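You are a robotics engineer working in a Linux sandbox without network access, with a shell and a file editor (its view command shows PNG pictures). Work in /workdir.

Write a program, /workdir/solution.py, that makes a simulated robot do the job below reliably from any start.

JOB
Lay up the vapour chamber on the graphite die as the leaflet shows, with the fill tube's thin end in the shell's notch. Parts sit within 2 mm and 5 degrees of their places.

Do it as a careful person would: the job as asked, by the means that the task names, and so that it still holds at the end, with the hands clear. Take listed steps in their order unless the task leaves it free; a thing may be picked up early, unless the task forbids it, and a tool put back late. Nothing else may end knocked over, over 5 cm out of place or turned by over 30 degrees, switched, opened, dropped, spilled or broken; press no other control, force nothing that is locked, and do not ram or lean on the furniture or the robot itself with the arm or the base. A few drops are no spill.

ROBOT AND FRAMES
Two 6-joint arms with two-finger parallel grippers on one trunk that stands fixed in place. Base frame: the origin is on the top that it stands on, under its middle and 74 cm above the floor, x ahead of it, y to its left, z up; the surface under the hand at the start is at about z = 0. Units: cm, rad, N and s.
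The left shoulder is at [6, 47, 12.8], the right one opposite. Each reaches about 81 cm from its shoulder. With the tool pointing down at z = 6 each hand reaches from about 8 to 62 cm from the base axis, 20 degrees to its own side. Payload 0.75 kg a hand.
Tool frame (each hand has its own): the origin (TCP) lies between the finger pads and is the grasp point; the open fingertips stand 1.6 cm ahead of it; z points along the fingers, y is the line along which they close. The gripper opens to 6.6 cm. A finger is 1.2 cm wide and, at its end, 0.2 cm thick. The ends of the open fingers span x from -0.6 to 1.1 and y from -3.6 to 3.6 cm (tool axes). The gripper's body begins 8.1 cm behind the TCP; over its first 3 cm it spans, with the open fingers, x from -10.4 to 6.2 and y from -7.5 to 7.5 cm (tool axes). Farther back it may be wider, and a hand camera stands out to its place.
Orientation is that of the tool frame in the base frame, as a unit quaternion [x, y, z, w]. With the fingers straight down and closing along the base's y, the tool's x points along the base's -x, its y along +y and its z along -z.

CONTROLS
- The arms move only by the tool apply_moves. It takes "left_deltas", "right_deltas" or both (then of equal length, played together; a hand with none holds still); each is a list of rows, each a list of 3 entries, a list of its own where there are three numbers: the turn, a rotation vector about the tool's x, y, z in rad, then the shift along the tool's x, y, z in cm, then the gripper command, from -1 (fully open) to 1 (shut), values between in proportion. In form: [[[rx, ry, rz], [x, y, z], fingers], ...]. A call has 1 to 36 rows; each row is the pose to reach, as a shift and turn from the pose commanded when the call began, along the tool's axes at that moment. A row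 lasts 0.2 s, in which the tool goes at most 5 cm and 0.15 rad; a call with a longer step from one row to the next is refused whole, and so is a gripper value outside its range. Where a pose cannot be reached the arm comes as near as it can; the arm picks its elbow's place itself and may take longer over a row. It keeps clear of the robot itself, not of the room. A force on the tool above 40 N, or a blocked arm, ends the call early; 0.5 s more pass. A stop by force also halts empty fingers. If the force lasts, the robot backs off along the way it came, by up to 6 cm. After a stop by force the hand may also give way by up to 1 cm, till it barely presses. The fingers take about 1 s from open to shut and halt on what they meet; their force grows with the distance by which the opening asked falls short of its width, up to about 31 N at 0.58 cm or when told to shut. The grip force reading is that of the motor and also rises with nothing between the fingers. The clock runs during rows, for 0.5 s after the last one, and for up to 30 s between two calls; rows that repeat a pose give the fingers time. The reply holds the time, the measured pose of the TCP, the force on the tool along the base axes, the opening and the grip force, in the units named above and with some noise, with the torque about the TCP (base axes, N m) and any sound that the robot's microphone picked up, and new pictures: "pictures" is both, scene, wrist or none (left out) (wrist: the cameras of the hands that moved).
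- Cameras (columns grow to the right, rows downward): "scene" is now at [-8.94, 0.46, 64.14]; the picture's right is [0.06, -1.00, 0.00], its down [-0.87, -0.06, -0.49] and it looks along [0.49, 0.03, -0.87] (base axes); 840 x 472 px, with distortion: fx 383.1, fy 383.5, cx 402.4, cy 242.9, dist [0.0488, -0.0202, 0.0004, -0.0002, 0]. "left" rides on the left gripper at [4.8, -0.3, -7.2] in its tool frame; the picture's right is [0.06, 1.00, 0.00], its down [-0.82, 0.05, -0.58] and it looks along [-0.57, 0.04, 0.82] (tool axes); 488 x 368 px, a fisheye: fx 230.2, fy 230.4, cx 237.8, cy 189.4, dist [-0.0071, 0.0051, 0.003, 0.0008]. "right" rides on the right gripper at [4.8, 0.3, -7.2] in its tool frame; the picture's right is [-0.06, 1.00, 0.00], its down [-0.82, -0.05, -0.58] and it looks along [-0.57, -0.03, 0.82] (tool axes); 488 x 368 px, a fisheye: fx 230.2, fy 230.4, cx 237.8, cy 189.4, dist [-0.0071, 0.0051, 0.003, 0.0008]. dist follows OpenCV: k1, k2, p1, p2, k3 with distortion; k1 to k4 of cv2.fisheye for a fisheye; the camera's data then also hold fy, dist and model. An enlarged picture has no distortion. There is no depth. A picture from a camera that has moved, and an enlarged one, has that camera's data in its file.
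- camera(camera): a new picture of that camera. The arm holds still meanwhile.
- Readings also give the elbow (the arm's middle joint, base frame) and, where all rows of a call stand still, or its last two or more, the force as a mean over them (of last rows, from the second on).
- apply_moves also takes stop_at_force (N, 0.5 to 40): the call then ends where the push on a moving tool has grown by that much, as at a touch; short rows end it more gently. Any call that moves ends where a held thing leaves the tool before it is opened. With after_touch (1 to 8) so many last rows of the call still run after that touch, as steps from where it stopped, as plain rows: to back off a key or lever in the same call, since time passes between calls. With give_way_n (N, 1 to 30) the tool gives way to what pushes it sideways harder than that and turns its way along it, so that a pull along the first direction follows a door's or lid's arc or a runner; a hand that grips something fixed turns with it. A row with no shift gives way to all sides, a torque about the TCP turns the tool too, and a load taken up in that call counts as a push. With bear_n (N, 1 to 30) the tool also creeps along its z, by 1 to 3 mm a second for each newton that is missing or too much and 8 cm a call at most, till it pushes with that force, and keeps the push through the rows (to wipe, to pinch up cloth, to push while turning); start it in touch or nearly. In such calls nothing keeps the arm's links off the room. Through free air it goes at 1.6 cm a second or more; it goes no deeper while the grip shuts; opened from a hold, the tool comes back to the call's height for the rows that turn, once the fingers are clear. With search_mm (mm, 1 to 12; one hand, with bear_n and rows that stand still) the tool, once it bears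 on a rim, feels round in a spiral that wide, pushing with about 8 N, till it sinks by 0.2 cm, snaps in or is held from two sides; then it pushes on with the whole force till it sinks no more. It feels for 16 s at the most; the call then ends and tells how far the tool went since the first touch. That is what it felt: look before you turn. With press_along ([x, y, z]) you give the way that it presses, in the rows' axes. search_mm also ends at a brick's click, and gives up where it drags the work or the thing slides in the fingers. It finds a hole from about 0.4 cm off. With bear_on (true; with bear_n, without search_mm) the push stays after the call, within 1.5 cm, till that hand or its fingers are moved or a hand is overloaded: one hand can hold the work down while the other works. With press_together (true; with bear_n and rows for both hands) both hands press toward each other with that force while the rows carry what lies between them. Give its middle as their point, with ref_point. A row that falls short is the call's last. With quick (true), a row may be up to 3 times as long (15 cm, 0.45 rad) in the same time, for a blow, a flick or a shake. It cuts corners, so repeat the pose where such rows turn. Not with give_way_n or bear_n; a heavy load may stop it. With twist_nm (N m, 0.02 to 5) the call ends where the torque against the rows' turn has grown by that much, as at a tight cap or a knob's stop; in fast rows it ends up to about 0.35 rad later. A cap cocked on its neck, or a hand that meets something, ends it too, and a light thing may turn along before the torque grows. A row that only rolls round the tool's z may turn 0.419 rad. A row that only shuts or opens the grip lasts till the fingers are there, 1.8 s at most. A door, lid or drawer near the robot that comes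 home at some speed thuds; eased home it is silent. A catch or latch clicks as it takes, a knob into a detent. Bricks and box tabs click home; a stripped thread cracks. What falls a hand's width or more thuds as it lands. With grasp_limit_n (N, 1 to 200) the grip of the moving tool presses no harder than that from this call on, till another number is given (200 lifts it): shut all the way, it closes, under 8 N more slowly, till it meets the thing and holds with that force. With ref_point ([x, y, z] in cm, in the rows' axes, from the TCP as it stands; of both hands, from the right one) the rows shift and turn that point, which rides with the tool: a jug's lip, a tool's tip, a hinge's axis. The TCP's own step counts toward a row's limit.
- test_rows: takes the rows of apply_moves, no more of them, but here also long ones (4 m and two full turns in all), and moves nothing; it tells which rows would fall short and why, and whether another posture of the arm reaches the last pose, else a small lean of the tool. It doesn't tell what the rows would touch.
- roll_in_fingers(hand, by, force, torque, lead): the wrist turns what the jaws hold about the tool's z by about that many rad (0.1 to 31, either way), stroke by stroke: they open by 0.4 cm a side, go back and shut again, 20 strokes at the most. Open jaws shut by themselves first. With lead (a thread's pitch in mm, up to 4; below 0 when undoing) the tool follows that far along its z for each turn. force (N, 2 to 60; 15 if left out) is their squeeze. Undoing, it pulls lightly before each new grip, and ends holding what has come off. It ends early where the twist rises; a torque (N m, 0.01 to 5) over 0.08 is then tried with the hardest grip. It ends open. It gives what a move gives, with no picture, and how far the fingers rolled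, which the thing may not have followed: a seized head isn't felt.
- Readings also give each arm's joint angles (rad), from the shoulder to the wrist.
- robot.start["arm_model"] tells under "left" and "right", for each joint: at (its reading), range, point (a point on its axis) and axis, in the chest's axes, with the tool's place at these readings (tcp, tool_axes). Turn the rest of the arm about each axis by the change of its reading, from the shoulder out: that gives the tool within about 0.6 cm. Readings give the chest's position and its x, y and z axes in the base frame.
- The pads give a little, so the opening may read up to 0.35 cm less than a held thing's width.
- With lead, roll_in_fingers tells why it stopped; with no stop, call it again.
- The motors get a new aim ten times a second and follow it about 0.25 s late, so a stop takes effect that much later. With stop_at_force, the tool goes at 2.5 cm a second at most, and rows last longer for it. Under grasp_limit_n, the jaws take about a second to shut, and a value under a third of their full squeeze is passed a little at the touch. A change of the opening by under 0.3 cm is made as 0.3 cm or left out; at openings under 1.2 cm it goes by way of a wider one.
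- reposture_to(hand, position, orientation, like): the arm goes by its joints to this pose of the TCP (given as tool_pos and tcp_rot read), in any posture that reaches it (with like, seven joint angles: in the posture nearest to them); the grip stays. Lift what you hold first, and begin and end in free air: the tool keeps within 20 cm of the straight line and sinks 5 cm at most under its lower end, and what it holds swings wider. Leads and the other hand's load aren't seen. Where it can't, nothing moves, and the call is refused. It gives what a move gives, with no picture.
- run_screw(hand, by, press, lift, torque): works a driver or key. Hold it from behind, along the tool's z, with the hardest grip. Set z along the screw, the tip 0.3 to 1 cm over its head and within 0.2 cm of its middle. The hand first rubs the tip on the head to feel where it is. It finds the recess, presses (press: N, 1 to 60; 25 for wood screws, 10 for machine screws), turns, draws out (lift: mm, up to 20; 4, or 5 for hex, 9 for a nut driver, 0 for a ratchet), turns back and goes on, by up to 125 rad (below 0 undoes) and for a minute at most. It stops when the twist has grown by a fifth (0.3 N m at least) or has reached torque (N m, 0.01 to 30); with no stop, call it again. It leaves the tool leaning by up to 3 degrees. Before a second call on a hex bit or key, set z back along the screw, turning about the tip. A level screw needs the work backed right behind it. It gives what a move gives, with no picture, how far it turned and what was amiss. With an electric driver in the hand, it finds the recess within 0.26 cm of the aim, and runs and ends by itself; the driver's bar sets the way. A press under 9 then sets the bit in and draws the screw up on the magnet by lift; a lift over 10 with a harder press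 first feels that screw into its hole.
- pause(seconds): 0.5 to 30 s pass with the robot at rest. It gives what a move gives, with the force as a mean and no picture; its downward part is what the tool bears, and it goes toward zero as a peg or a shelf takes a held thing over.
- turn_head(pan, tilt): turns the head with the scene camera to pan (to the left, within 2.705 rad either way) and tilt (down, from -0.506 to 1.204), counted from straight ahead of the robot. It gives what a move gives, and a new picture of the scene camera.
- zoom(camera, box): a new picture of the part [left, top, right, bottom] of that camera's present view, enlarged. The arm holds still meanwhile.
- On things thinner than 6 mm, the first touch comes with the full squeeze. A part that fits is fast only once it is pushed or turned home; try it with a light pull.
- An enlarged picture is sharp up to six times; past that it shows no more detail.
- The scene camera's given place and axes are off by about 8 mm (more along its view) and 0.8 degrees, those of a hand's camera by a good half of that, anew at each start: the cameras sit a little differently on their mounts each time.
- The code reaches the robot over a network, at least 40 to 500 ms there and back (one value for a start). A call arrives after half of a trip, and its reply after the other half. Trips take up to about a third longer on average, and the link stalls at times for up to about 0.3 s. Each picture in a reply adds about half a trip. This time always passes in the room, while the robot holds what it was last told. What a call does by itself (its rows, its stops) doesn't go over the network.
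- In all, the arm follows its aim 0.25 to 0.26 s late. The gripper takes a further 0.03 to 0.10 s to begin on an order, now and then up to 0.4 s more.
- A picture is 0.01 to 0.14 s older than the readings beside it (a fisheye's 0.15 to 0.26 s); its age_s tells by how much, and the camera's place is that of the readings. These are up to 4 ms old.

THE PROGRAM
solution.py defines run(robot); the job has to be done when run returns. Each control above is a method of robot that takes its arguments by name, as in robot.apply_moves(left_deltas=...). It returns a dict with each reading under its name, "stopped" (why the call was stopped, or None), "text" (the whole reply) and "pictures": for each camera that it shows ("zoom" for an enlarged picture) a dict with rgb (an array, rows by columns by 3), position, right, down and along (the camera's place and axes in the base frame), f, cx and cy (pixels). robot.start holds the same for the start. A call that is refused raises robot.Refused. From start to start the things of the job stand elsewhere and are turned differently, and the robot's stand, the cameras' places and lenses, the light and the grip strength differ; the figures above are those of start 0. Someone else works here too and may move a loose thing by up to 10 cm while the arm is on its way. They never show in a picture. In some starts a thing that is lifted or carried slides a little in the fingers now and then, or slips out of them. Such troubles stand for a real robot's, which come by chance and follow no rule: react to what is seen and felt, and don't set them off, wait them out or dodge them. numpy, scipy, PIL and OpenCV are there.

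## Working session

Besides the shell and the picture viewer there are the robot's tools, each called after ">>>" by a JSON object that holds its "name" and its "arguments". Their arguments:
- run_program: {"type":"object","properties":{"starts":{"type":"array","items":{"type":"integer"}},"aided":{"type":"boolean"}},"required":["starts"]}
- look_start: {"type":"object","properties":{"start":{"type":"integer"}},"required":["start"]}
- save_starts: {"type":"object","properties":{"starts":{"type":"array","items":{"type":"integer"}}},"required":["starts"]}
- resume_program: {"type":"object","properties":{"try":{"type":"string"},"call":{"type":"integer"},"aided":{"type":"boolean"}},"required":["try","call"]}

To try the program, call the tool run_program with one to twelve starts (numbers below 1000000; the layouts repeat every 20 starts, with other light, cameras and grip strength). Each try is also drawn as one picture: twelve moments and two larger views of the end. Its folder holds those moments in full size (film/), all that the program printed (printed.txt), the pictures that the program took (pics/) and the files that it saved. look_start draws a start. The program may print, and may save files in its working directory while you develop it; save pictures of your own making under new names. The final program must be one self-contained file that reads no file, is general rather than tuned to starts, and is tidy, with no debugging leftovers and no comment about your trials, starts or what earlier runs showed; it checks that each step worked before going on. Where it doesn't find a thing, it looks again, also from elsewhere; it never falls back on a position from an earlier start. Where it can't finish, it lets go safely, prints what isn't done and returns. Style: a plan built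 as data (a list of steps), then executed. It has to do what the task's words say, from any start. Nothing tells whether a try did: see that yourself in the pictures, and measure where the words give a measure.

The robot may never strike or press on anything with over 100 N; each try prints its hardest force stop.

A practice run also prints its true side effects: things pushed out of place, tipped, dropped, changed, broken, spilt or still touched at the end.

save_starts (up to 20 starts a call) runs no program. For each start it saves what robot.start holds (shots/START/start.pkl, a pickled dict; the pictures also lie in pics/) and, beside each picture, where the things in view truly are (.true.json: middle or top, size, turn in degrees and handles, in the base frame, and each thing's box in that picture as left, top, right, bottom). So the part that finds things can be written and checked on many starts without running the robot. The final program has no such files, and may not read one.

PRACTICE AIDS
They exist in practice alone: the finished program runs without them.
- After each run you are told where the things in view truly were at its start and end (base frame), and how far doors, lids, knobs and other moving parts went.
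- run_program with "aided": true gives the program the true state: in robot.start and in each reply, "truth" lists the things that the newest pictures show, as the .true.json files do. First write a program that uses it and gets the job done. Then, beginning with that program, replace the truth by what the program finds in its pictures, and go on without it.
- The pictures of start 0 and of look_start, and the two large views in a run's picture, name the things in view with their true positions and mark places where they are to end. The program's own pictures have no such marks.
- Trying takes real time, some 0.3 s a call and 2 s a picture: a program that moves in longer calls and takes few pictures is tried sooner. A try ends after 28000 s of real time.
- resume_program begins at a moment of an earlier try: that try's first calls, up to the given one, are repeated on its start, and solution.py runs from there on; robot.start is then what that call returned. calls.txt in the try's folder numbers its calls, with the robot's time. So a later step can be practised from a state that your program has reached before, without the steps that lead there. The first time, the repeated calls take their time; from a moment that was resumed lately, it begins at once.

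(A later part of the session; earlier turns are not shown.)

View /workdir/runs/013_start0/film.png

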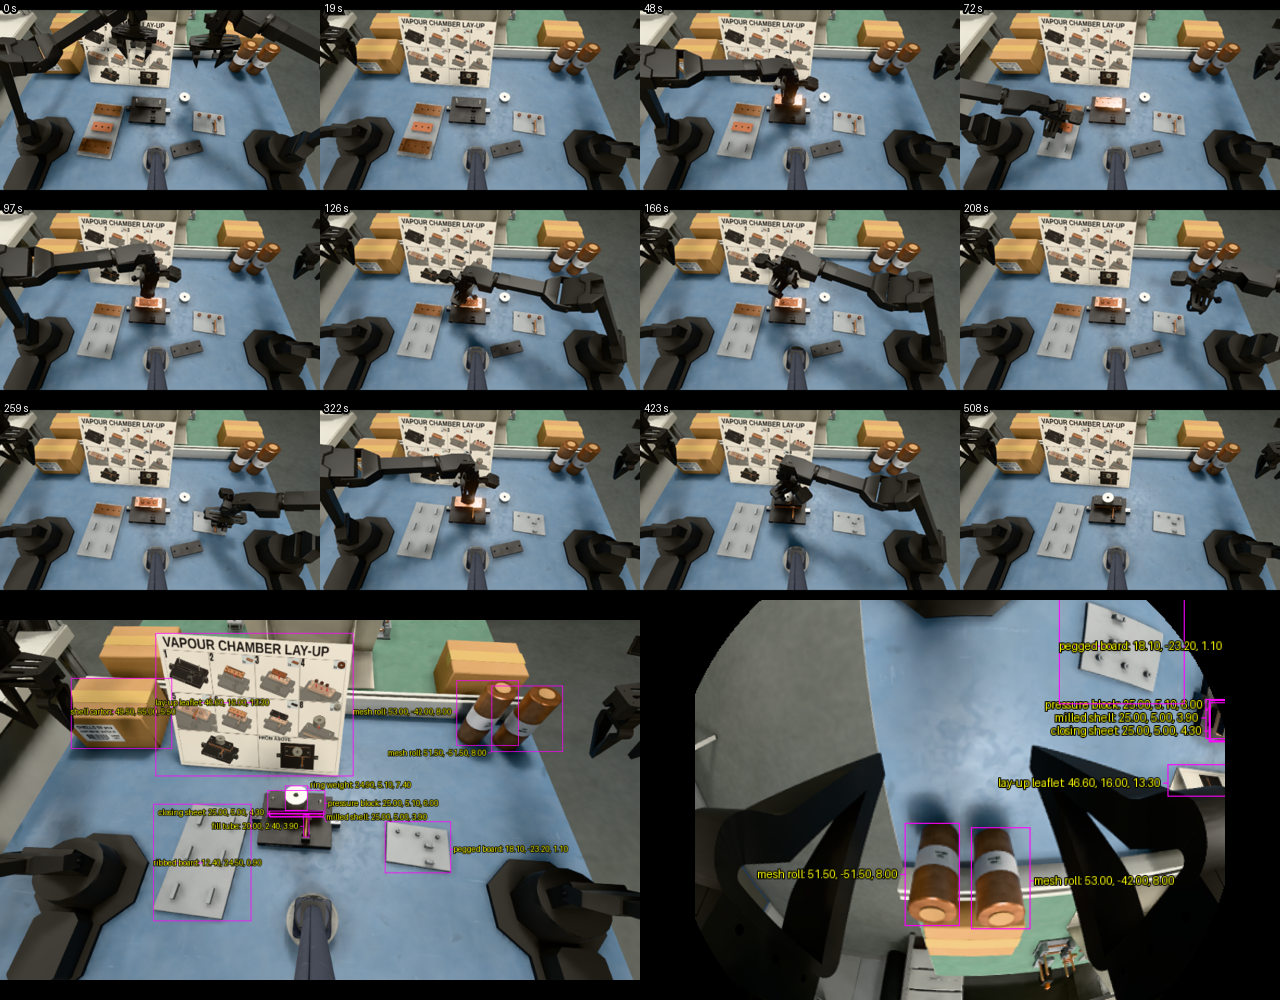

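```bash
cd /workdir/dev; wc -l p*.py dbg.py; cat build.sh; cat p0_head.py p1_shape.py p2_parts.py
```

```text
   88 p0_head.py
  105 p1_shape.py
  160 p2_parts.py
  263 p3_vision.py
   77 p4_detect.py
  107 p5_arm.py
  156 p6_hand.py
  192 p7_bench.py
   85 p8_grasp.py
  268 p9_job.py
   54 pshapes.py
   96 dbg.py
 1651 total
#!/bin/bash
cd /workdir/dev; cat p[0-9]_*.py "$@" > ../solution.py
"""Lays up the vapour chamber on the graphite die, in the order of the leaflet.

Every part is located by fitting its edges in the camera pictures. The hand camera measures
where the hand truly is and how the part lies in the fingers; the arm is corrected until the
part stands over its place, and the result is checked before the next step. Units: cm, rad, N.
"""
from contextlib import suppress
from dataclasses import dataclass
from functools import partial
from itertools import product

import cv2
import numpy as np
from scipy.linalg import block_diag
from scipy.spatial import ConvexHull, KDTree
from scipy.spatial.transform import Rotation

UP = np.array([0.0, 0.0, 1.0])


# ---------------------------------------------------------------- geometry

def turn(vector):
    return Rotation.from_rotvec(vector).as_matrix()


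def turn_of(matrix):
    return Rotation.from_matrix(matrix).as_rotvec()


def pose(position=(0, 0, 0), rotation=None):
    result = np.eye(4)
    result[:3, 3] = position
    if rotation is not None:
        result[:3, :3] = rotation
    return result


def flat(x, y, z, yaw):
    return pose((x, y, z), turn(UP * yaw))


def inverse(frame):
    return pose(-frame[:3, :3].T @ frame[:3, 3], frame[:3, :3].T)


def apply(frame, points):
    return np.asarray(points, float) @ frame[:3, :3].T + frame[:3, 3]


def nudge(frame, step):
    """The frame shifted by step[:3] and turned about its origin by step[3:], in outer axes."""
    return pose(frame[:3, 3] + step[:3], turn(step[3:]) @ frame[:3, :3])


def gap(frame, other):
    """The step that nudges other onto frame."""
    return np.r_[frame[:3, 3] - other[:3, 3], turn_of(frame[:3, :3] @ other[:3, :3].T)]


def lifted(frame, height):
    return pose(frame[:3, 3] + UP * height, frame[:3, :3])


def yaw_of(frame):
    return np.arctan2(frame[1, 0], frame[0, 0])


def tilt_of(frame):
    return np.arccos(np.clip(frame[2, 2], -1, 1))


def wrap(angle, period=2 * np.pi):
    return (angle + period / 2) % period - period / 2


def norm(vector, axis=None):
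    return np.linalg.norm(vector, axis=axis)


def unit(vectors):
    return vectors / (np.linalg.norm(vectors, axis=-1, keepdims=True) + 1e-12)


def spread(shift, rise, tilt, yaw):
    """The covariance of a pose's step, from standard deviations."""
    return np.diag(np.square([shift, shift, rise, tilt, tilt, yaw]))


# ---------------------------------------------------------------- shapes

class Shape:
    """A rigid thing: points on its edges, round flanks, and convex solids that hide edges."""

    PITCH = 0.06

    def __init__(self, halo=-0.012):
        self.points, self.tangents = np.zeros((0, 3)), np.zeros((0, 3))
        self.flanks, self.solids = [], []
        self.halo = halo

    def add(self, points, tangents):
        self.points = np.vstack([self.points, points])
        self.tangents = np.vstack([self.tangents, np.broadcast_to(tangents, points.shape)])

    @classmethod
    def along(cls, start, end):
        count = max(2, int(norm(end - start) / cls.PITCH + 0.37))
        return start + np.outer((np.arange(count) + 0.5) / count, end - start)

    def path(self, *corners):
        corners = np.array(corners, float)
        for start, end in zip(corners, corners[1:]):
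            self.add(self.along(start, end), unit(end - start))

    def rectangle(self, xs, ys, z):
        self.path(*[(xs[i], ys[j], z) for i, j in ((0, 0), (1, 0), (1, 1), (0, 1), (0, 0))])

    @staticmethod
    def spokes(axis, count):
        first = unit(np.cross(axis, [1.0, 0.0, 0.0]))
        angles = np.arange(count) * 2 * np.pi / count
        return np.outer(np.cos(angles), first) + np.outer(np.sin(angles), np.cross(axis, first))

    def circle(self, centre, radius, axis=UP):
        spokes = self.spokes(axis, max(16, int(2 * np.pi * radius / self.PITCH)))
        self.add(np.asarray(centre) + radius * spokes, np.cross(axis, spokes))

    def solid(self, corners, bores=()):
        """A convex solid; bores are upright holes (x, y, radius) through it."""
        corners = np.array(corners, float)
        planes = np.unique(ConvexHull(corners).equations.round(6), axis=0)
        self.solids.append((planes, bores, corners))

    def box(self, xs, ys, zs, bores=(), foot=True, edges=True):
        self.solid([(x, y, z) for x in xs for y in ys for z in zs], bores)
        if edges:
            for z in zs[0 if foot else 1:]:
                self.rectangle(xs, ys, z)
            for x in xs:
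                for y in ys:
                    self.path((x, y, zs[0]), (x, y, zs[1]))

    def lathe(self, origin, profile, rims, axis=UP, bores=()):
        """A convex turned solid from (height, radius) pairs; rims tells which show an edge."""
        axis = np.asarray(axis, float)
        rings = [(np.asarray(origin) + axis * height, radius) for height, radius in profile]
        self.solid(np.vstack([c + r * self.spokes(axis, 12) for c, r in rings]), bores)
        self.flanks += list(zip(rings, rings[1:]))
        for index in rims:
            self.circle(*rings[index], axis)

    def edges(self, eye):
        """Edge points and tangents, with the outlines of the round flanks as seen from eye."""
        points, tangents = [self.points], [self.tangents]
        for (start, r0), (end, r1) in self.flanks:
            axis, length = unit(end - start), norm(end - start)
            height = (eye - start) @ axis
            toward = eye - start - axis * height
            cosine = (r0 + (r1 - r0) * height / length) / (norm(toward) + 1e-9)
            if abs(cosine) < 0.9:
                for sine in np.array([-1, 1]) * np.sqrt(1 - cosine ** 2):
                    spoke = cosine * unit(toward) + sine * np.cross(axis, unit(toward))
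                    a, b = start + r0 * spoke, end + r1 * spoke
                    points.append(self.along(a, b))
                    tangents.append(np.broadcast_to(unit(b - a), points[-1].shape))
        return np.vstack(points), np.vstack(tangents)

    def hides(self, points, eye, margin):
        """Which points are hidden from eye by the solids, grown by margin."""
        hidden = np.zeros(len(points), bool)
        rays = eye - points
        for planes, bores, _ in self.solids:
            slope = rays @ planes[:, :3].T
            slope[np.abs(slope) < 1e-9] = 1e-9
            cut = (margin - planes[:, 3] - points @ planes[:, :3].T) / slope
            enter = np.where(slope < 0, cut, 0).max(axis=1).clip(0)
            leave = np.where(slope > 0, cut, 1).min(axis=1).clip(None, 1)
            hit = enter < leave
            for x, y, radius in bores:
                ends = [points[:, :2] + rays[:, :2] * t[:, None] - (x, y) for t in (enter, leave)]
                hit &= np.maximum(norm(ends[0], 1), norm(ends[1], 1)) > radius - margin
            hidden |= hit
        return hidden

    def distance(self, points):
        """How near the points come to the solids; below zero if one lies inside."""
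        return min((points @ planes[:, :3].T + planes[:, 3]).max(axis=1).min()
                   for planes, _, _ in self.solids)

    def corners(self):
        return np.vstack([corners for _, _, corners in self.solids])


# ---------------------------------------------------------------- the things of the job
# Frames: x along the length, z up from the underside. The die's origin lies on the bench between
# its pins, with the forks toward -y; the tube lies along y, about its axis, thin end toward +y.

PIN_X, POST_X, NOTCH_X = 5.4, 2.8, 2.6
DIE_TOP, BED_TOP, PIN_TOP, FORK_TOP = 1.75, 3.4, 6.84, 4.32
FLOOR, RIM, POST_TOP = 0.2, 0.8, 1.05
WICK_H, RING_H, SHEET_H, BLOCK_H, PEG_TOP, WEIGHT_H = 0.2, 0.4, 0.25, 1.6, 3.0, 2.6
TUBE_R, TUBE_Y, TUBE_Z = 0.4, -5.01, 3.92
RACK_TOP = 1.8
SIDES = (-1, 1)
POSTS = [k * POST_X for k in (-1, 0, 1)]
PIN_HOLES = [(k * PIN_X, 0.3) for k in SIDES]


def die_shape():
    shape = Shape()
    shape.box((-8.48, 8.48), (-9.18, 4.18), (0, DIE_TOP))
    shape.box((-6.2, 6.2), (-1.88, 1.88), (DIE_TOP, BED_TOP))
    for k in SIDES:
        shape.lathe((k * PIN_X, 0, 0), [(BED_TOP, 0.255), (PIN_TOP - 0.25, 0.255), (PIN_TOP, 0.1)],
                    rims=[0, 2])
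        shape.box((k * 8.13, k * 10.5), (-3.48, -1.52), (DIE_TOP, 2.17), foot=False)
        shape.box((k * 8.5, k * 10.5), (-3.48, -1.52), (0, DIE_TOP), edges=False)
        shape.path(*[(k * 9.6 + 0.565 * np.sin(a), -2.5 + 0.565 * np.cos(a), 2.61)
                     for a in np.arange(7) * np.pi / 3])
    saddle = TUBE_Z - TUBE_R
    prong = [(0.44, saddle), (0.44, 4.03), (0.69, FORK_TOP), (1.0, FORK_TOP), (1.0, saddle)]
    for ys in ((-3.9, -3.3), (-7.5, -6.9)):
        shape.box((NOTCH_X - 1, NOTCH_X + 1), ys, (DIE_TOP, saddle), edges=False)
        for k in SIDES:
            shape.solid([(NOTCH_X + k * x, y, z) for y in ys for x, z in prong])
            shape.rectangle((NOTCH_X + k * 0.69, NOTCH_X + k), ys, FORK_TOP)
            for y in ys:
                shape.path((NOTCH_X + k, y, DIE_TOP), (NOTCH_X + k, y, FORK_TOP))
    shape.box((NOTCH_X - 1, NOTCH_X + 1), (-8.59, -8.0), (DIE_TOP, 4.08), foot=False)
    return shape


def shell_shape():
    shape = Shape()
    length, width, cavity = (-6.2, 6.2), (-2.6, 2.6), ((-4.6, 4.6), (-2.2, 2.2))
    shape.box(cavity[0], width, (0, FLOOR), edges=False)
    for k in SIDES:
        shape.box((k * 4.6, k * 6.2), width, (0, RIM), [(k * PIN_X, 0, 0.4)], edges=False)
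        shape.box(cavity[0], (k * 2.2, k * 2.6), (0, RIM), edges=False)
        shape.circle((k * PIN_X, 0, RIM), 0.395)
        shape.circle((k * PIN_X, 0, RIM - 0.1), 0.29)
        x = NOTCH_X + k * 0.325
        for end, y in ((6.2, 2.6), (4.6, 2.2)):
            shape.path((NOTCH_X, -y, FLOOR), (x, -y, FLOOR), (x, -y, RIM), (k * end, -y, RIM),
                       (k * end, y, RIM), (0, y, RIM))
        shape.path((x, -2.2, RIM), (x, -2.6, RIM))
        for y in width:
            shape.path((k * 6.2, y, 0), (k * 6.2, y, RIM))
    shape.rectangle(length, width, 0)
    shape.rectangle(*cavity, FLOOR)
    for x in POSTS:
        shape.lathe((x, 0, 0), [(FLOOR, 0.25), (POST_TOP - 0.18, 0.25), (POST_TOP, 0.13)],
                    rims=[0, 2])
    return shape


def plate_shape(length, width, height, holes, chamfer=0.0):
    shape = Shape()
    shape.box((-length / 2, length / 2), (-width / 2, width / 2), (0, height),
              [(x, 0, radius + chamfer) for x, radius in holes])
    for x, radius in holes:
        shape.circle((x, 0, height), radius + chamfer)
        shape.circle((x, 0, height - chamfer if chamfer else 0), radius)
    return shape


def block_shape():
    shape = plate_shape(12.8, 4.6, BLOCK_H, PIN_HOLES, 0.1)
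    shape.lathe((0, 0, 0), [(BLOCK_H, 0.4), (PEG_TOP - 0.3, 0.4), (PEG_TOP, 0.2)], rims=[0, 2])
    return shape


def ring_shape(radius, height, bore, chamfer):
    shape = Shape()
    shape.lathe((0, 0, 0), [(0, radius), (height, radius)], [0, 1], bores=[(0, 0, bore + chamfer)])
    shape.circle((0, 0, height), bore + chamfer)
    shape.circle((0, 0, height - chamfer), bore)
    return shape


def tube_shape():
    shape = Shape()
    shape.lathe((0, 0, 0), [(-2.85, TUBE_R), (1.85, TUBE_R), (2.15, 0.243)], [0], axis=(0, 1, 0))
    shape.lathe((0, 0, 0), [(2.15, 0.243), (2.85, 0.243)], [1], axis=(0, 1, 0))
    return shape


def finger_corner(opening, side, front, outer, up):
    """A point on a finger's edge, in the tool's axes about the middle between the fingertips."""
    x = 0.5 + 0.193 * up if front else -0.5 - 0.368 * up
    y = opening / 2 - 0.008 + (0.167 + 0.463 * up if outer else 0.107 * up)
    return x, side * y, -up


def finger_points(opening, heights):
    return np.array([finger_corner(opening, side, front, outer, up)
                     for side in SIDES for front in (0, 1) for outer in (0, 1) for up in heights])


def jaws_shape(opening):
    shape = Shape(halo=0.06)
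    for side in SIDES:
        corner = partial(finger_corner, opening, side)
        shape.solid([corner(f, o, up) for f in (0, 1) for o in (0, 1) for up in (0, 5)])
        shape.path(corner(1, 1, 3), corner(1, 1, 0), corner(1, 0, 0), corner(0, 0, 0),
                   corner(0, 0, 3))
        shape.path(corner(1, 0, 0), corner(1, 0, 3))
        shape.solid([(x, side * (opening / 2 + y), z) for x in (-3.2, 2.6) for y in (0.4, 2.7)
                     for z in (-5, -9.7)])
    return shape


@dataclass
class Kind:
    """How a sort of thing looks, and how it is held."""
    shape: Shape
    colour: str
    size: tuple                 # its footprint
    top: float                  # the height of its upper face
    period: float = np.pi       # its symmetry about z; 0 if it is round
    rest: float = 0.0           # the height at which it lies ready
    grip: tuple = (0, 0, 0)     # where the fingertips take it
    squeeze: float = 0.0
    mass: float = 0.0
    middle: tuple = (0, 0, 0)   # the middle of its footprint

    @property
    def width(self):
        return min(self.size)


KINDS = {
    "die": Kind(die_shape(), "dark", (17, 13.4), DIE_TOP, 2 * np.pi, middle=(0, -2.5, 0)),
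    "ribbed board": Kind(plate_shape(14.38, 24.96, 0.72, []), "plain", (14.4, 25), 0.72),
    "pegged board": Kind(plate_shape(14, 9.96, 0.68, []), "plain", (14, 10), 0.68),
    "shell": Kind(shell_shape(), "copper", (12.4, 5.2), RIM, 2 * np.pi, RACK_TOP,
                  grip=(0, 0, 0.05), squeeze=25, mass=0.3),
    "sheet": Kind(plate_shape(12.4, 5.2, SHEET_H, [(x, 0.345) for x in POSTS] + PIN_HOLES),
                  "copper", (12.4, 5.2), SHEET_H, np.pi, RACK_TOP,
                  grip=(0, 0, -0.14), squeeze=15, mass=0.14),
    "wick": Kind(plate_shape(8.9, 4.0, WICK_H, [(x, 0.335) for x in POSTS]),
                 "copper", (8.9, 4.0), WICK_H, np.pi, RACK_TOP,
                 grip=(0, 0, -0.12), squeeze=10, mass=0.03),
    "block": Kind(block_shape(), "dark", (12.8, 4.6), BLOCK_H,
                  grip=(0, 0, 0.6), squeeze=25, mass=0.17),
    "weight": Kind(ring_shape(2.5, WEIGHT_H, 0.455, 0.15), "metal", (5, 5), WEIGHT_H, 0,
                   grip=(0, 0, 1.2), squeeze=30, mass=0.39),
    "ring": Kind(ring_shape(0.798, RING_H, 0.3, 0.08), "copper", (1.6, 1.6), RING_H, 0, RACK_TOP,
                 grip=(0, 0, -0.12), squeeze=10),
    "tube": Kind(tube_shape(), "copper", (0.8, 5.7), 0, 2 * np.pi, RACK_TOP + TUBE_R,
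                 grip=(0, -0.35, -0.45), squeeze=12),
}
```

```bash
cd /workdir/dev; cat p3_vision.py p4_detect.py
```

```text
# ---------------------------------------------------------------- edge fitting

SEEN = 0.3      # the share of a thing's edges that a picture has to bear out


class Body:
    """Something with a pose in the world: a part, a fixture, a finger or a camera."""

    def __init__(self, name, shape=None, frame=None):
        self.name, self.shape, self.frame = name, shape, frame

    @property
    def position(self):
        return self.frame[:3, 3]


class View:
    """One picture, with the lens that took it and the body of its camera."""

    WAYS = 8

    def __init__(self, picture, camera):
        self.camera, self.rgb = camera, picture["rgb"]
        self.height, self.width = self.rgb.shape[:2]
        self.focal = np.array([picture["f"], picture.get("fy", picture["f"])])
        self.centre = np.array([picture["cx"], picture["cy"]])
        self.fisheye = picture.get("model") == "fisheye"
        self.dist = picture.get("dist")
        self.tone = cv2.GaussianBlur(np.sqrt(self.rgb.astype(np.float32) + 8), (0, 0), 0.7)
        self.levels = {}

    @staticmethod
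    def stated_frame(picture):
        axes = np.array([picture["right"], picture["down"], picture["along"]]).T
        return pose(picture["position"], Rotation.from_matrix(axes).as_matrix())

    def lens(self, local):
        """Pixels of points given in the camera's axes."""
        side, depth = local[..., :2], local[..., 2:]
        if self.fisheye:
            radius = norm(side, -1)[..., None] + 1e-9
            angle = np.arctan2(radius, depth)
            plane = side * angle * np.polyval([*self.dist[::-1], 1], angle ** 2) / radius
        else:
            plane = side / np.maximum(depth, 1e-3)
            if self.dist is not None:
                k1, k2, p1, p2, k3 = self.dist
                square = (plane ** 2).sum(axis=-1, keepdims=True).clip(0, 3)
                skew = 2 * (plane @ [p2, p1])[..., None] * plane + square * [p2, p1]
                plane = plane * np.polyval([k3, k2, k1, 1], square) + skew
        return plane * self.focal + self.centre

    def pixels(self, points):
        return self.lens(apply(inverse(self.camera.frame), points))

    def inside(self, pixels, border=4):
        within = ((pixels > border) & (pixels < (self.width - border, self.height - border)))
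        lit = norm((pixels - self.centre) / self.focal, -1) < (1.05 if self.fisheye else 9)
        return within.all(axis=-1) & lit

    def sample(self, pixels, image=None):
        pixels = pixels.astype(np.float32)
        return cv2.remap(self.tone if image is None else image, pixels[..., 0], pixels[..., 1],
                         cv2.INTER_LINEAR, borderMode=cv2.BORDER_REPLICATE)

    def edge_maps(self, blur):
        """For each direction of an edge's normal, how near an edge of that direction is."""
        if 0 not in self.levels:
            self.levels[0] = directed_edges(self.tone, self.WAYS)
        if blur not in self.levels:
            brush = cv2.getStructuringElement(cv2.MORPH_ELLIPSE, (int(blur) | 1,) * 2)
            self.levels[blur] = np.array([cv2.GaussianBlur(cv2.dilate(m, brush), (0, 0), blur / 2)
                                          for m in self.levels[0]])
        return self.levels[blur]


def directed_edges(tone, ways):
    gx, gy = (cv2.Sobel(tone, cv2.CV_32F, *order, scale=1 / 8) for order in ((1, 0), (0, 1)))
    xx, xy, yy = (cv2.blur(p.mean(axis=2), (3, 3)) for p in (gx * gx, gx * gy, gy * gy))
    power = np.hypot(xx - yy, 2 * xy)
    strength = np.sqrt(power)
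    strength = (strength / (strength + 0.25)) ** 2
    doubled = np.arctan2(2 * xy, xx - yy)
    return np.array([strength * np.cos(doubled - 2 * np.pi * k / ways).clip(0) ** 2
                     for k in range(ways)], np.float32)


class Trace:
    """The edges of one body that one view should show."""

    SPACING = 3.0

    def __init__(self, view, body, others):
        self.view, self.body = view, body
        eye = view.camera.position
        points, tangents = body.shape.edges(apply(inverse(body.frame), eye))
        self.points, self.tangents = points, tangents
        pixels, normals, stretch = self.project()
        count = np.floor(np.cumsum(stretch * Shape.PITCH / self.SPACING))
        keep = np.flatnonzero((np.diff(count, prepend=-1) > 0) & view.inside(pixels))
        for other in [body] + [o for o in others if o is not body]:
            back = inverse(other.frame)
            seen = ~other.shape.hides(apply(back @ body.frame, points[keep]), apply(back, eye),
                                      -0.012 if other is body else other.shape.halo)
            keep = keep[seen]
        self.points, self.tangents = points[keep], tangents[keep]
        self.targets = self.weights = self.misses = None

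    def project(self):
        """Pixels, their edge normals, and the pixels per centimetre along the edge."""
        frame = inverse(self.view.camera.frame) @ self.body.frame
        pixels = self.view.lens(apply(frame, self.points))
        ahead = (self.view.lens(apply(frame, self.points + 1e-3 * self.tangents)) - pixels) / 1e-3
        return pixels, unit(ahead)[:, ::-1] * [1, -1], norm(ahead, 1)

    def slopes(self, normals):
        """How each point moves along its normal with a step of the body or of the camera."""
        points = apply(self.body.frame, self.points)
        pixels = self.view.pixels(points)
        shift = np.stack([((self.view.pixels(points + 1e-4 * e) - pixels) * normals).sum(axis=1)
                          for e in np.eye(3)], axis=1) / 1e-4
        camera = self.view.camera
        return {self.body: np.c_[shift, np.cross(points - self.body.position, shift)],
                camera: -np.c_[shift, np.cross(points - camera.position, shift)]}

    def match(self, reach):
        """Finds the picture's edge nearest to each point, within reach pixels."""
        pixels, normals, _ = self.project()
        offsets = np.arange(-np.ceil(reach) - 2, np.ceil(reach) + 2.1, 0.5)
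        lines = pixels[:, None] + offsets[:, None] * normals[:, None]
        sideways = normals[:, None, ::-1] * [1, -1]
        strips = [self.view.sample(lines + k * sideways) for k in (-1.2, 0, 1.2)]
        strip = sum(strips) / 3
        across = np.sqrt(((strip[:, 3:] - strip[:, :-3]) ** 2).mean(axis=2)) / 1.5
        askew = np.sqrt(((strips[2] - strips[0]) ** 2).mean(axis=2))[:, 2:-2] / 2.4
        before, peak, after = across[:, :-2], across[:, 1:-1], across[:, 2:]
        where = (offsets[2:-3] + 0.25
                 + 0.25 * (before - after) / np.minimum(before - 2 * peak + after, -1e-6))
        clear = (peak >= before) & (peak > after) & (askew[:, :-1] < 0.8 * peak)
        trust = np.where(clear, (peak / (peak + 0.12)) ** 2 * (peak > 0.06), 0)
        best = (trust * np.exp(-(where / reach) ** 2)).argmax(axis=1)
        rows = np.arange(len(best))
        self.misses = np.where(trust[rows, best] > 0, where[rows, best], 99).clip(-99, 99)
        self.weights = trust[rows, best] * (np.abs(self.misses) < reach + 1)
        self.targets = pixels + self.misses[:, None] * normals
        # An edge of the picture belongs to the nearest of the model's parallel edges only.
        near = KDTree(pixels).query(self.targets, k=min(5, len(pixels)))[1]
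        apart = self.targets[:, None] - pixels[near]
        rival = np.abs((apart * normals[near]).sum(axis=2))
        abreast = norm(apart, 2) ** 2 - rival ** 2 < self.SPACING ** 2 / 2
        parallel = np.abs((normals[:, None] * normals[near]).sum(axis=2)) > 0.9
        self.weights[(abreast & parallel & (rival < np.abs(self.misses)[:, None] - 0.4)).any(1)] = 0

    def support(self, within=1.2):
        """The summed trust of the points that lie on an edge of the picture."""
        return float((self.weights * np.exp(-(self.misses / within) ** 2 / 2)).sum())


def traces_of(views, bodies, others):
    traces = [Trace(view, body, others) for view in views for body in bodies]
    return [trace for trace in traces if len(trace.points) > 2]


def refine(traces, priors, reaches=(3, 2, 1.5, 1.5)):
    """Moves the bodies in priors, {body: (frame, covariance)}, until the traces lie on edges.

    Returns the covariance of their steps, in the order of priors.
    """
    slots = {body: slice(6 * i, 6 * i + 6) for i, body in enumerate(priors)}
    stiffness = block_diag(*[np.linalg.inv(doubt) for _, doubt in priors.values()])
    for reach in reaches:
        for trace in traces:
            trace.match(reach)
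        for _ in range(3):
            matrix = stiffness.copy()
            pull = stiffness @ np.concatenate([gap(frame, body.frame)
                                               for body, (frame, _) in priors.items()])
            for trace in traces:
                pixels, normals, _ = trace.project()
                trace.misses = ((trace.targets - pixels) * normals).sum(axis=1)
                weights = trace.weights / (1 + (trace.misses / (0.35 * reach)) ** 2) ** 2
                slopes = np.zeros((len(pixels), len(pull)))
                for body, block in trace.slopes(normals).items():
                    if body in slots:
                        slopes[:, slots[body]] = block
                matrix += (slopes.T * weights) @ slopes
                pull += slopes.T @ (weights * trace.misses)
            step = np.linalg.solve(matrix, pull)
            for body, slot in slots.items():
                body.frame = nudge(body.frame, step[slot])
    return np.linalg.inv(matrix)


def search(traces, body, doubt, count=500):
    """Moves body (a thing or a camera) to the best edge match that its covariance allows."""
    if not traces:
        return
    firmness = np.linalg.inv(doubt)
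    random = np.random.default_rng(0)
    total = sum(len(trace.points) for trace in traces)
    stride = max(1, total // 250)
    stiffness, jobs = np.zeros((6, 6)), []
    for trace in traces:
        _, normals, _ = trace.project()
        slopes = trace.slopes(normals)[body]
        stiffness += slopes.T @ slopes / total
        ways = np.round(np.arctan2(normals[:, 1], normals[:, 0]) / np.pi * View.WAYS)
        jobs.append((trace.view, apply(trace.body.frame, trace.points[::stride]),
                     ways[::stride].astype(int) % View.WAYS))

    def scores(steps, blur):
        turns, result = turn(steps[:, 3:]), 0
        for view, points, ways in jobs:
            if view.camera is body:
                moved = (points - body.position - steps[:, None, :3]) @ turns
            else:
                moved = (points - body.position) @ turns.transpose(0, 2, 1) + steps[:, None, :3]
            u, v = view.pixels(moved + body.position).round().astype(int).transpose(2, 0, 1)
            maps = view.edge_maps(blur)
            result += maps[ways, v.clip(0, view.height - 1), u.clip(0, view.width - 1)].sum(axis=1)
        return result * stride / total - 0.003 * ((steps @ firmness) * steps).sum(axis=1)

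    scatter = np.sqrt(np.trace(stiffness @ doubt))
    steps = random.normal(size=(3 * count, 6)) @ np.linalg.cholesky(doubt).T
    steps[0] = 0
    for blur in [b for b in (24, 12, 6) if b < scatter] + [3, 1.5]:
        jitter = np.linalg.cholesky(np.linalg.inv(stiffness * (2 / blur) ** 2 + 6 * firmness))
        for _ in range(3):
            best = steps[np.argsort(-scores(steps, blur))[:count // 20]]
            offspring = np.repeat(best, 19, axis=0)
            steps = np.vstack([best, offspring + random.normal(size=offspring.shape) @ jitter.T])
    body.frame = nudge(body.frame, steps[scores(steps, 1.5).argmax()])


def agreement(traces):
    """The share of the traced edges that the pictures bear out."""
    count = sum(len(trace.points) for trace in traces)
    return sum(trace.support() for trace in traces) / count if count else 0.0


def evidence(views, body, others):
    """How much better the pictures are explained with the body than without; below zero if worse."""
    def merit(bodies):
        traces = traces_of(views, bodies, bodies)
        for trace in traces:
            trace.match(2)
        return sum(trace.support() - SEEN * len(trace.points) for trace in traces)

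    others = [other for other in others if other is not body]
    count = sum(len(trace.points) for trace in traces_of(views, [body], others))
    return (merit(others + [body]) - merit(others)) / count if count > 20 else -1.0


def fit(views, body, others, doubt, reaches=(3, 2, 1.5, 1.5)):
    """Fits one thing to the pictures, starting from its present pose; returns the agreement."""
    start = body.frame
    search(traces_of(views, [body], others), body, doubt)
    refine(traces_of(views, [body], others), {body: (start, doubt)}, reaches[:2])
    traces = traces_of(views, [body], others)
    refine(traces, {body: (start, doubt)}, reaches[2:])
    return agreement(traces)


# ---------------------------------------------------------------- finding things

def colour_maps(rgb, bench):
    """How much each pixel looks like each material, given the colour of the blue bench."""
    light = np.log(rgb.astype(np.float32) + 12) - np.log(bench + 12).astype(np.float32)
    warmth, brightness = light[..., 0] - light[..., 2], light[..., 1]

    def ramp(value, low, high):
        return ((value - low) / (high - low)).clip(0, 1)

    copper, plain = ramp(warmth, 0.65, 0.95), ramp(warmth, 0.12, 0.32)
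    dark = ramp(brightness, -0.25, -0.55) * plain * (1 - copper)
    return {"copper": copper, "plain": plain, "dark": dark, "metal": plain * (1 - copper)}


def bench_colour(view):
    """The median colour of the bench in front of the robot."""
    grid = np.stack(np.meshgrid(np.arange(0, 45.0), np.arange(-35, 35.0), [0.0]), -1)[:, :, 0]
    colours = view.sample(view.pixels(grid), view.rgb).reshape(-1, 3).astype(float)
    blueness = (colours[:, 2] + 12) / (colours[:, 0] + 12)
    return np.median(colours[blueness >= np.median(blueness)], axis=0)


def outline(kind, count=40):
    """Points round a thing's footprint, their outward normals, and the side each lies on."""
    half, rows = np.array(kind.size) / 2, []
    if not kind.period:
        normals = Shape.spokes(UP, count)[:, :2]
        return half * normals, normals, np.arange(count) * 4 // count
    for axis in (0, 1):
        number = max(2, round(count / 2 * half[1 - axis] / half.sum()))
        for side in SIDES:
            for share in np.linspace(-1, 1, number) * (1 - 1 / number):
                rows.append((np.roll([side * half[axis], share * half[1 - axis]], axis),
                             np.roll([side, 0], axis), 2 * axis + (side > 0)))
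    return [np.array(column) for column in zip(*rows)]


def candidates(view, kind, height, bench, area, cell, most=5):
    """Likely level poses of a thing at this height, best first, from a top view of the area."""
    xs, ys = (np.arange(low, high, cell) for low, high in area)
    pixels = view.pixels(np.stack(np.meshgrid(xs, ys, [height + kind.top]), -1)[:, :, 0])
    seen = view.inside(pixels, 1).astype(np.float32)
    colour = colour_maps(view.sample(pixels, view.rgb), bench)[kind.colour] * seen
    slack = np.ones((1 + 2 * round(0.015 * max(kind.size) / cell),) * 2)
    edges = [cv2.blur(cv2.dilate(m * seen, slack), (3, 3))
             for m in directed_edges(view.sample(pixels), View.WAYS)]
    rim = int((norm(kind.size) / 2 + 1) / cell) + 2
    colour, *edges = (np.pad(m, rim) for m in [cv2.blur(colour, (3, 3)), *edges])
    points, normals, sides = outline(kind)
    depth = min(0.6, kind.width / 4)

    def shifted(image, offset):
        u, v = np.round(offset / cell).astype(int) + rim
        return image[v:v + len(ys), u:u + len(xs)]

    best, best_yaw = np.zeros(seen.shape, np.float32), np.zeros(seen.shape)
    turns = int(np.clip(6 * max(kind.size), 45, 90)) if kind.period else 1
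    for yaw in np.arange(turns) * np.pi / turns:
        spin = turn(UP * yaw)[:2, :2].T
        sums = np.zeros((4, *seen.shape), np.float32)
        for point, normal, side in zip(points @ spin, normals @ spin, sides):
            way = round(np.arctan2(normal[1], normal[0]) / np.pi * View.WAYS) % View.WAYS
            contrast = shifted(colour, point - depth * normal) - shifted(colour, point + normal / 2)
            sums[side] += shifted(edges[way], point) + 0.5 * contrast
        means = sums / np.bincount(sides).astype(np.float32)[:, None, None]
        score = means.clip(0.1).prod(axis=0) ** 0.25
        best_yaw[score > best] = yaw
        best = np.maximum(best, score)
    found = []
    for _ in range(most):
        v, u = np.unravel_index(best.argmax(), best.shape)
        found.append((float(best[v, u]), flat(xs[u], ys[v], height, best_yaw[v, u])))
        cv2.circle(best, (int(u), int(v)), int(max(1.5, kind.width / 2) / cell), 0, -1)
    return found
```

```bash
cd /workdir/dev; cat p5_arm.py p6_hand.py
```

```text
# ---------------------------------------------------------------- the arms

JOINTS = [0, 1, 3, 4, 5, 6]
FULL_OPENING = 6.6
TRAVEL_HEIGHT = 12.0


def tool_down(yaw):
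    """The tool's axes with the fingers straight down and its x, the camera's side, toward yaw."""
    return turn(UP * yaw) @ np.diag([1.0, -1.0, -1.0])


class Arm:
    """An arm's kinematics, and a Kalman filter for where its camera truly is.

    The filter's state holds six numbers each for the errors of the base, the joints' zeros, their
    sag, their sag under a load, the camera's mount, and a local rest that fades with travel.
    """

    REST = np.array([0.15, 0.15, 0.15, 0.008, 0.008, 0.008])
    PLAY = np.array([0.03, 0.03, 0.03, 0.002, 0.002, 0.002])
    UNTRIED = np.diag(np.r_[1.2, 1.2, 0.3, 0.004, 0.004, 0.015, [0.025] * 6, [0.02] * 6,
                            [0.03] * 6, [0.3] * 3, [0.008] * 3, REST] ** 2)

    def __init__(self, start, side):
        model = start["arm_model"][side]
        chest = pose(start["chest position"], np.array(start["chest axes"]).T)
        self.zero, self.limits = np.array(model["at"])[JOINTS], np.array(model["range"])[JOINTS]
        self.pivots = apply(chest, np.array(model["point"])[JOINTS])
        self.axes = unit(np.array(model["axis"])[JOINTS]) @ chest[:3, :3].T
        axes = Rotation.from_matrix(np.array(model["tool_axes"]).T).as_matrix()
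        self.tool_at_zero = chest @ pose(model["tcp"], axes)
        self.mount = inverse(self.tool_at_zero) @ View.stated_frame(start["pictures"][side])
        self.errors, self.doubt = np.zeros(36), self.UNTRIED
        self.seen_at, self.load = self.zero, 0.0

    def chain(self, joints):
        """The tool's pose as the motors read it, and its Jacobian."""
        frame, axes, pivots = np.eye(4), [], []
        for axis, pivot, spin in zip(self.axes, self.pivots,
                                     turn(self.axes * (joints - self.zero)[:, None])):
            axes.append(frame[:3, :3] @ axis)
            pivots.append(apply(frame, pivot))
            frame = frame @ pose(pivot - spin @ pivot, spin)
        frame = frame @ self.tool_at_zero
        return frame, np.vstack([np.cross(axes, frame[:3, 3] - pivots).T, np.transpose(axes)])

    def tool(self, joints):
        return self.chain(joints)[0]

    def camera(self, joints, errors=None):
        """The camera's true pose at these joint readings."""
        base, zeros, sag, loaded, mount, rest = (self.errors if errors is None
                                                 else errors).reshape(6, 6)
        levers = self.chain(joints)[1][2] / 40
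        tool = self.tool(joints + zeros + levers * (sag + loaded * self.load))
        return nudge(nudge(np.eye(4), base) @ tool @ nudge(self.mount, mount), rest)

    def solve(self, frame, joints, forward=None):
        """The joints near these that bring forward (default: the tool) to frame, or None."""
        for _ in range(40):
            tool, jacobian = self.chain(joints)
            now = forward(joints) if forward else tool
            jacobian[:3] += np.cross(jacobian[3:].T, now[:3, 3] - tool[:3, 3]).T
            miss = gap(frame, now)
            if norm(miss * [1, 1, 1, 20, 20, 20]) < 0.002:
                return joints
            step = np.linalg.lstsq(jacobian, miss, rcond=None)[0]
            joints = joints + step / max(1, np.abs(step).max() / 0.4)
        return None

    def posture(self, frame):
        """Rough joint angles, elbow up, for a tool that points downward at frame."""
        offset = frame[:3, 3] - self.pivots[0]
        joints = np.array([np.arctan2(offset[1], offset[0]) * self.axes[0, 2], 0, 1.4, 0, 1.7, 0])
        tool, jacobian = self.chain(joints)
        joints[5] = wrap(yaw_of(frame) - yaw_of(tool)) * np.sign(jacobian[5, 5])
        return joints

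    def allows(self, joints, margin=0.05):
        return joints is not None and bool(
            ((joints > self.limits[:, 0] + margin) & (joints < self.limits[:, 1] - margin)).all())

    def sensitivity(self, joints):
        now = self.camera(joints)
        return np.array([gap(self.camera(joints, self.errors + 1e-5 * e), now)
                         for e in np.eye(36)]).T / 1e-5

    def expect(self, joints):
        """The camera's expected pose and its covariance, after the travel since the last look."""
        kept = np.r_[np.ones(30), [np.exp(-norm(joints - self.seen_at) / 0.5)] * 6]
        self.errors, self.doubt = self.errors * kept, self.doubt * np.outer(kept, kept)
        self.doubt[30:, 30:] += np.diag(self.REST ** 2 * (1 - kept[30:] ** 2) + self.PLAY ** 2)
        self.seen_at = joints
        slopes = self.sensitivity(joints)
        return self.camera(joints), slopes @ self.doubt @ slopes.T

    def learn(self, joints, frame, doubt):
        """Takes in the camera's pose and covariance, as fitted with the expectation as prior."""
        for _ in range(3):
            slopes = self.sensitivity(joints)
            expected = slopes @ self.doubt @ slopes.T
            gain = self.doubt @ slopes.T @ np.linalg.inv(expected)
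            self.errors = self.errors + gain @ gap(frame, self.camera(joints))
        self.doubt = self.doubt - gain @ (expected - doubt) @ gain.T



class Interrupted(Exception):
    """A move ended early, or a check failed; the step has to be begun anew."""


class Hand:
    """Moves one arm. Poses are those of the middle between the fingertips, in the world."""

    FRICTION = np.array([0.006, 0.010, 0.010, 0.004, 0.004, 0.007])
    LIFTING = np.array([0, 1, 1, 0, 0, 0])
    # A stroke turns every joint, and always this way, so that friction holds each back alike.
    WAY = np.array([-1, 1, 1, 1, -1, -1])
    SWAY = np.array([0.010, 0, 0, -0.019, 0, 0.022])

    def __init__(self, robot, side):
        self.robot, self.side, self.arm = robot, side, Arm(robot.start, side)
        self.lens = View(robot.start["pictures"][side], Body(side))
        self.camera, self.jaws = self.lens.camera, Body("jaws")
        self.to_tips = inverse(self.arm.mount) @ pose((0.3, 0, 1.6))
        self.held = self.hold = None
        self.fingers, self.parked, self.calibrated = -1.0, False, False
        self.droop = np.zeros(6)
        self.read(robot.start)
        self.command, self.aim = self.arm.tool(self.joints), self.joints

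    def read(self, reply):
        """Takes in a reply; the tool's pose sharpens the coarsely rounded joint readings."""
        side = self.side
        joints = np.array(reply[side + "_joint angles"])[JOINTS]
        tool, jacobian = self.arm.chain(joints)
        stated = pose(reply[side + "_tool_pos"],
                      Rotation.from_quat(reply[side + "_tcp_rot"]).as_matrix())
        weights = np.array([0.06, 0.06, 0.06, 1, 1, 1])
        self.joints = joints + np.linalg.lstsq(
            np.vstack([jacobian * weights[:, None], np.eye(6)]),
            np.r_[gap(stated, tool) * weights, np.zeros(6)], rcond=None)[0]
        self.opening = reply[side + "_gripper_width"]
        self.jaws.shape = jaws_shape(self.opening)
        self.put_camera(self.arm.camera(self.joints))

    def put_camera(self, frame):
        self.camera.frame, self.jaws.frame = frame, frame @ self.to_tips
        if self.held:
            self.held.frame = self.jaws.frame @ self.hold

    def tips(self, joints):
        return self.arm.camera(joints) @ self.to_tips

    def solve(self, frame, joints=None):
        """The joint angles that bring the fingertips to frame, or None if there are none."""
        joints = self.arm.solve(frame, self.arm.posture(frame) if joints is None else joints,
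                                self.tips)
        return joints if self.arm.allows(joints) else None

    def reach(self, frame, joints=None):
        joints = self.solve(frame, joints)
        if joints is None:
            raise Interrupted(f"the {self.side} arm cannot reach there")
        return joints

    def rows(self, frames):
        steps = [inverse(self.command) @ frame for frame in frames]
        return {self.side + "_deltas": [[turn_of(step[:3, :3]).round(7).tolist(),
                                         step[:3, 3].round(6).tolist(), self.fingers]
                                        for step in steps]}

    def play(self, path, **options):
        """Commands these joint angles, one row each."""
        self.parked = False
        for first in range(0, len(path), 36):
            part = path[first:first + 36]
            frames = [self.arm.tool(joints) for joints in part]
            reply = self.robot.apply_moves(**self.rows(frames), **options)
            self.read(reply)
            self.aim = self.joints if reply["stopped"] else part[-1]
            self.command = self.arm.tool(self.aim)
            if reply["stopped"]:
                raise Interrupted(reply["stopped"])

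    def line(self, start, end, pace=3.0):
        """Joint angles along a straight line of the tool, at most pace cm apart."""
        a, b = self.arm.tool(start)[:3, 3], self.arm.tool(end)[:3, 3]
        spin = sum(norm(gap(self.arm.tool(start + (end - start) * (k + 1) / 4),
                            self.arm.tool(start + (end - start) * k / 4))[3:]) for k in range(4))
        count = int(max(norm(b - a) / pace, spin / 0.11)) + 1
        path = []
        for share in np.arange(1, count + 1) / count:
            joints = start + (end - start) * share
            frame = pose(a + (b - a) * share, self.arm.tool(joints)[:3, :3])
            solved = self.arm.solve(frame, joints)
            path.append(joints if solved is None else solved)
        return path

    def order(self, joints, way):
        """The aim that brings the soft joints to these angles, when they turn this way."""
        sag = np.array([0, 0.0004, 0.0003, 0, 0, 0]) * -self.arm.chain(joints)[1][2]
        return joints - sag - self.droop * self.LIFTING + self.FRICTION * way

    def go(self, *stops, pace=3.0):
        """Moves along straight lines through these joint angles."""
        path = [self.joints]
        for joints in stops:
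            path += self.line(path[-1], joints, pace)
        ways = (np.diff(path, axis=0) / 0.004).clip(-1, 1)
        self.play([self.order(joints, way) for joints, way in zip(path[1:], ways)])

    def shift(self, height, pace=0.75):
        self.go(self.reach(lifted(self.jaws.frame, height), self.joints), pace=pace)

    def rise(self, height):
        """Lifts the fingertips straight up to this height, or as far as the arm reaches."""
        for _ in range(2):
            missing = height - self.jaws.position[2]
            while missing > 0.5 and self.solve(lifted(self.jaws.frame, missing + 1),
                                               self.joints) is None:
                missing -= 1
            if missing > 0.5:
                self.shift(missing, pace=1.2)

    def stroke(self, frame, gain):
        """Arrives at frame from above, briskly and always alike, and learns how the joints droop."""
        joints = self.reach(frame, self.joints)
        start = self.order(self.reach(lifted(frame, 1.0), joints) + self.SWAY, -self.WAY)
        end = self.order(joints, self.WAY) - self.droop * (1 - self.LIFTING)
        self.play(self.line(self.aim, start, 2.0)
                  + [end + (start - end) * share for share in (1, 0.6, 0.25, 0)])
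        self.droop = self.droop + gain * (self.joints - joints).clip(-0.015, 0.015)

    def grip(self, opening, **options):
        """Opens or shuts the fingers, with the arm's aim eased first so that it does not creep."""
        self.play([self.order(self.joints, 0)])
        self.fingers = float(np.clip(1 - 2 * opening / FULL_OPENING, -1, 1))
        self.play([self.aim] * 2, **options)

    def has(self, kind):
        """Whether the fingers stand as far apart as such a part is wide."""
        return kind.width - 0.45 < self.opening < kind.width + 0.15

    def repose(self, joints):
        """Goes to these joint angles by an absolute order, so that the aim is known exactly."""
        tool = self.arm.tool(joints)
        self.read(self.robot.reposture_to(
            hand=self.side, position=tool[:3, 3].tolist(), like=np.insert(joints, 2, 0).tolist(),
            orientation=Rotation.from_matrix(tool[:3, :3]).as_quat().tolist()))
        self.command, self.aim = tool, joints

    def park(self):
        """Takes the hand aside, in front of its shoulder and out of the scene camera's view."""
        if not self.parked:
            frame = pose(self.arm.pivots[1] + (20, 0, 14), tool_down(np.pi))
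            joints = self.arm.solve(frame, self.arm.posture(frame))
            self.rise(TRAVEL_HEIGHT)
            self.go(joints)
            self.repose(joints)
            self.parked = True
```

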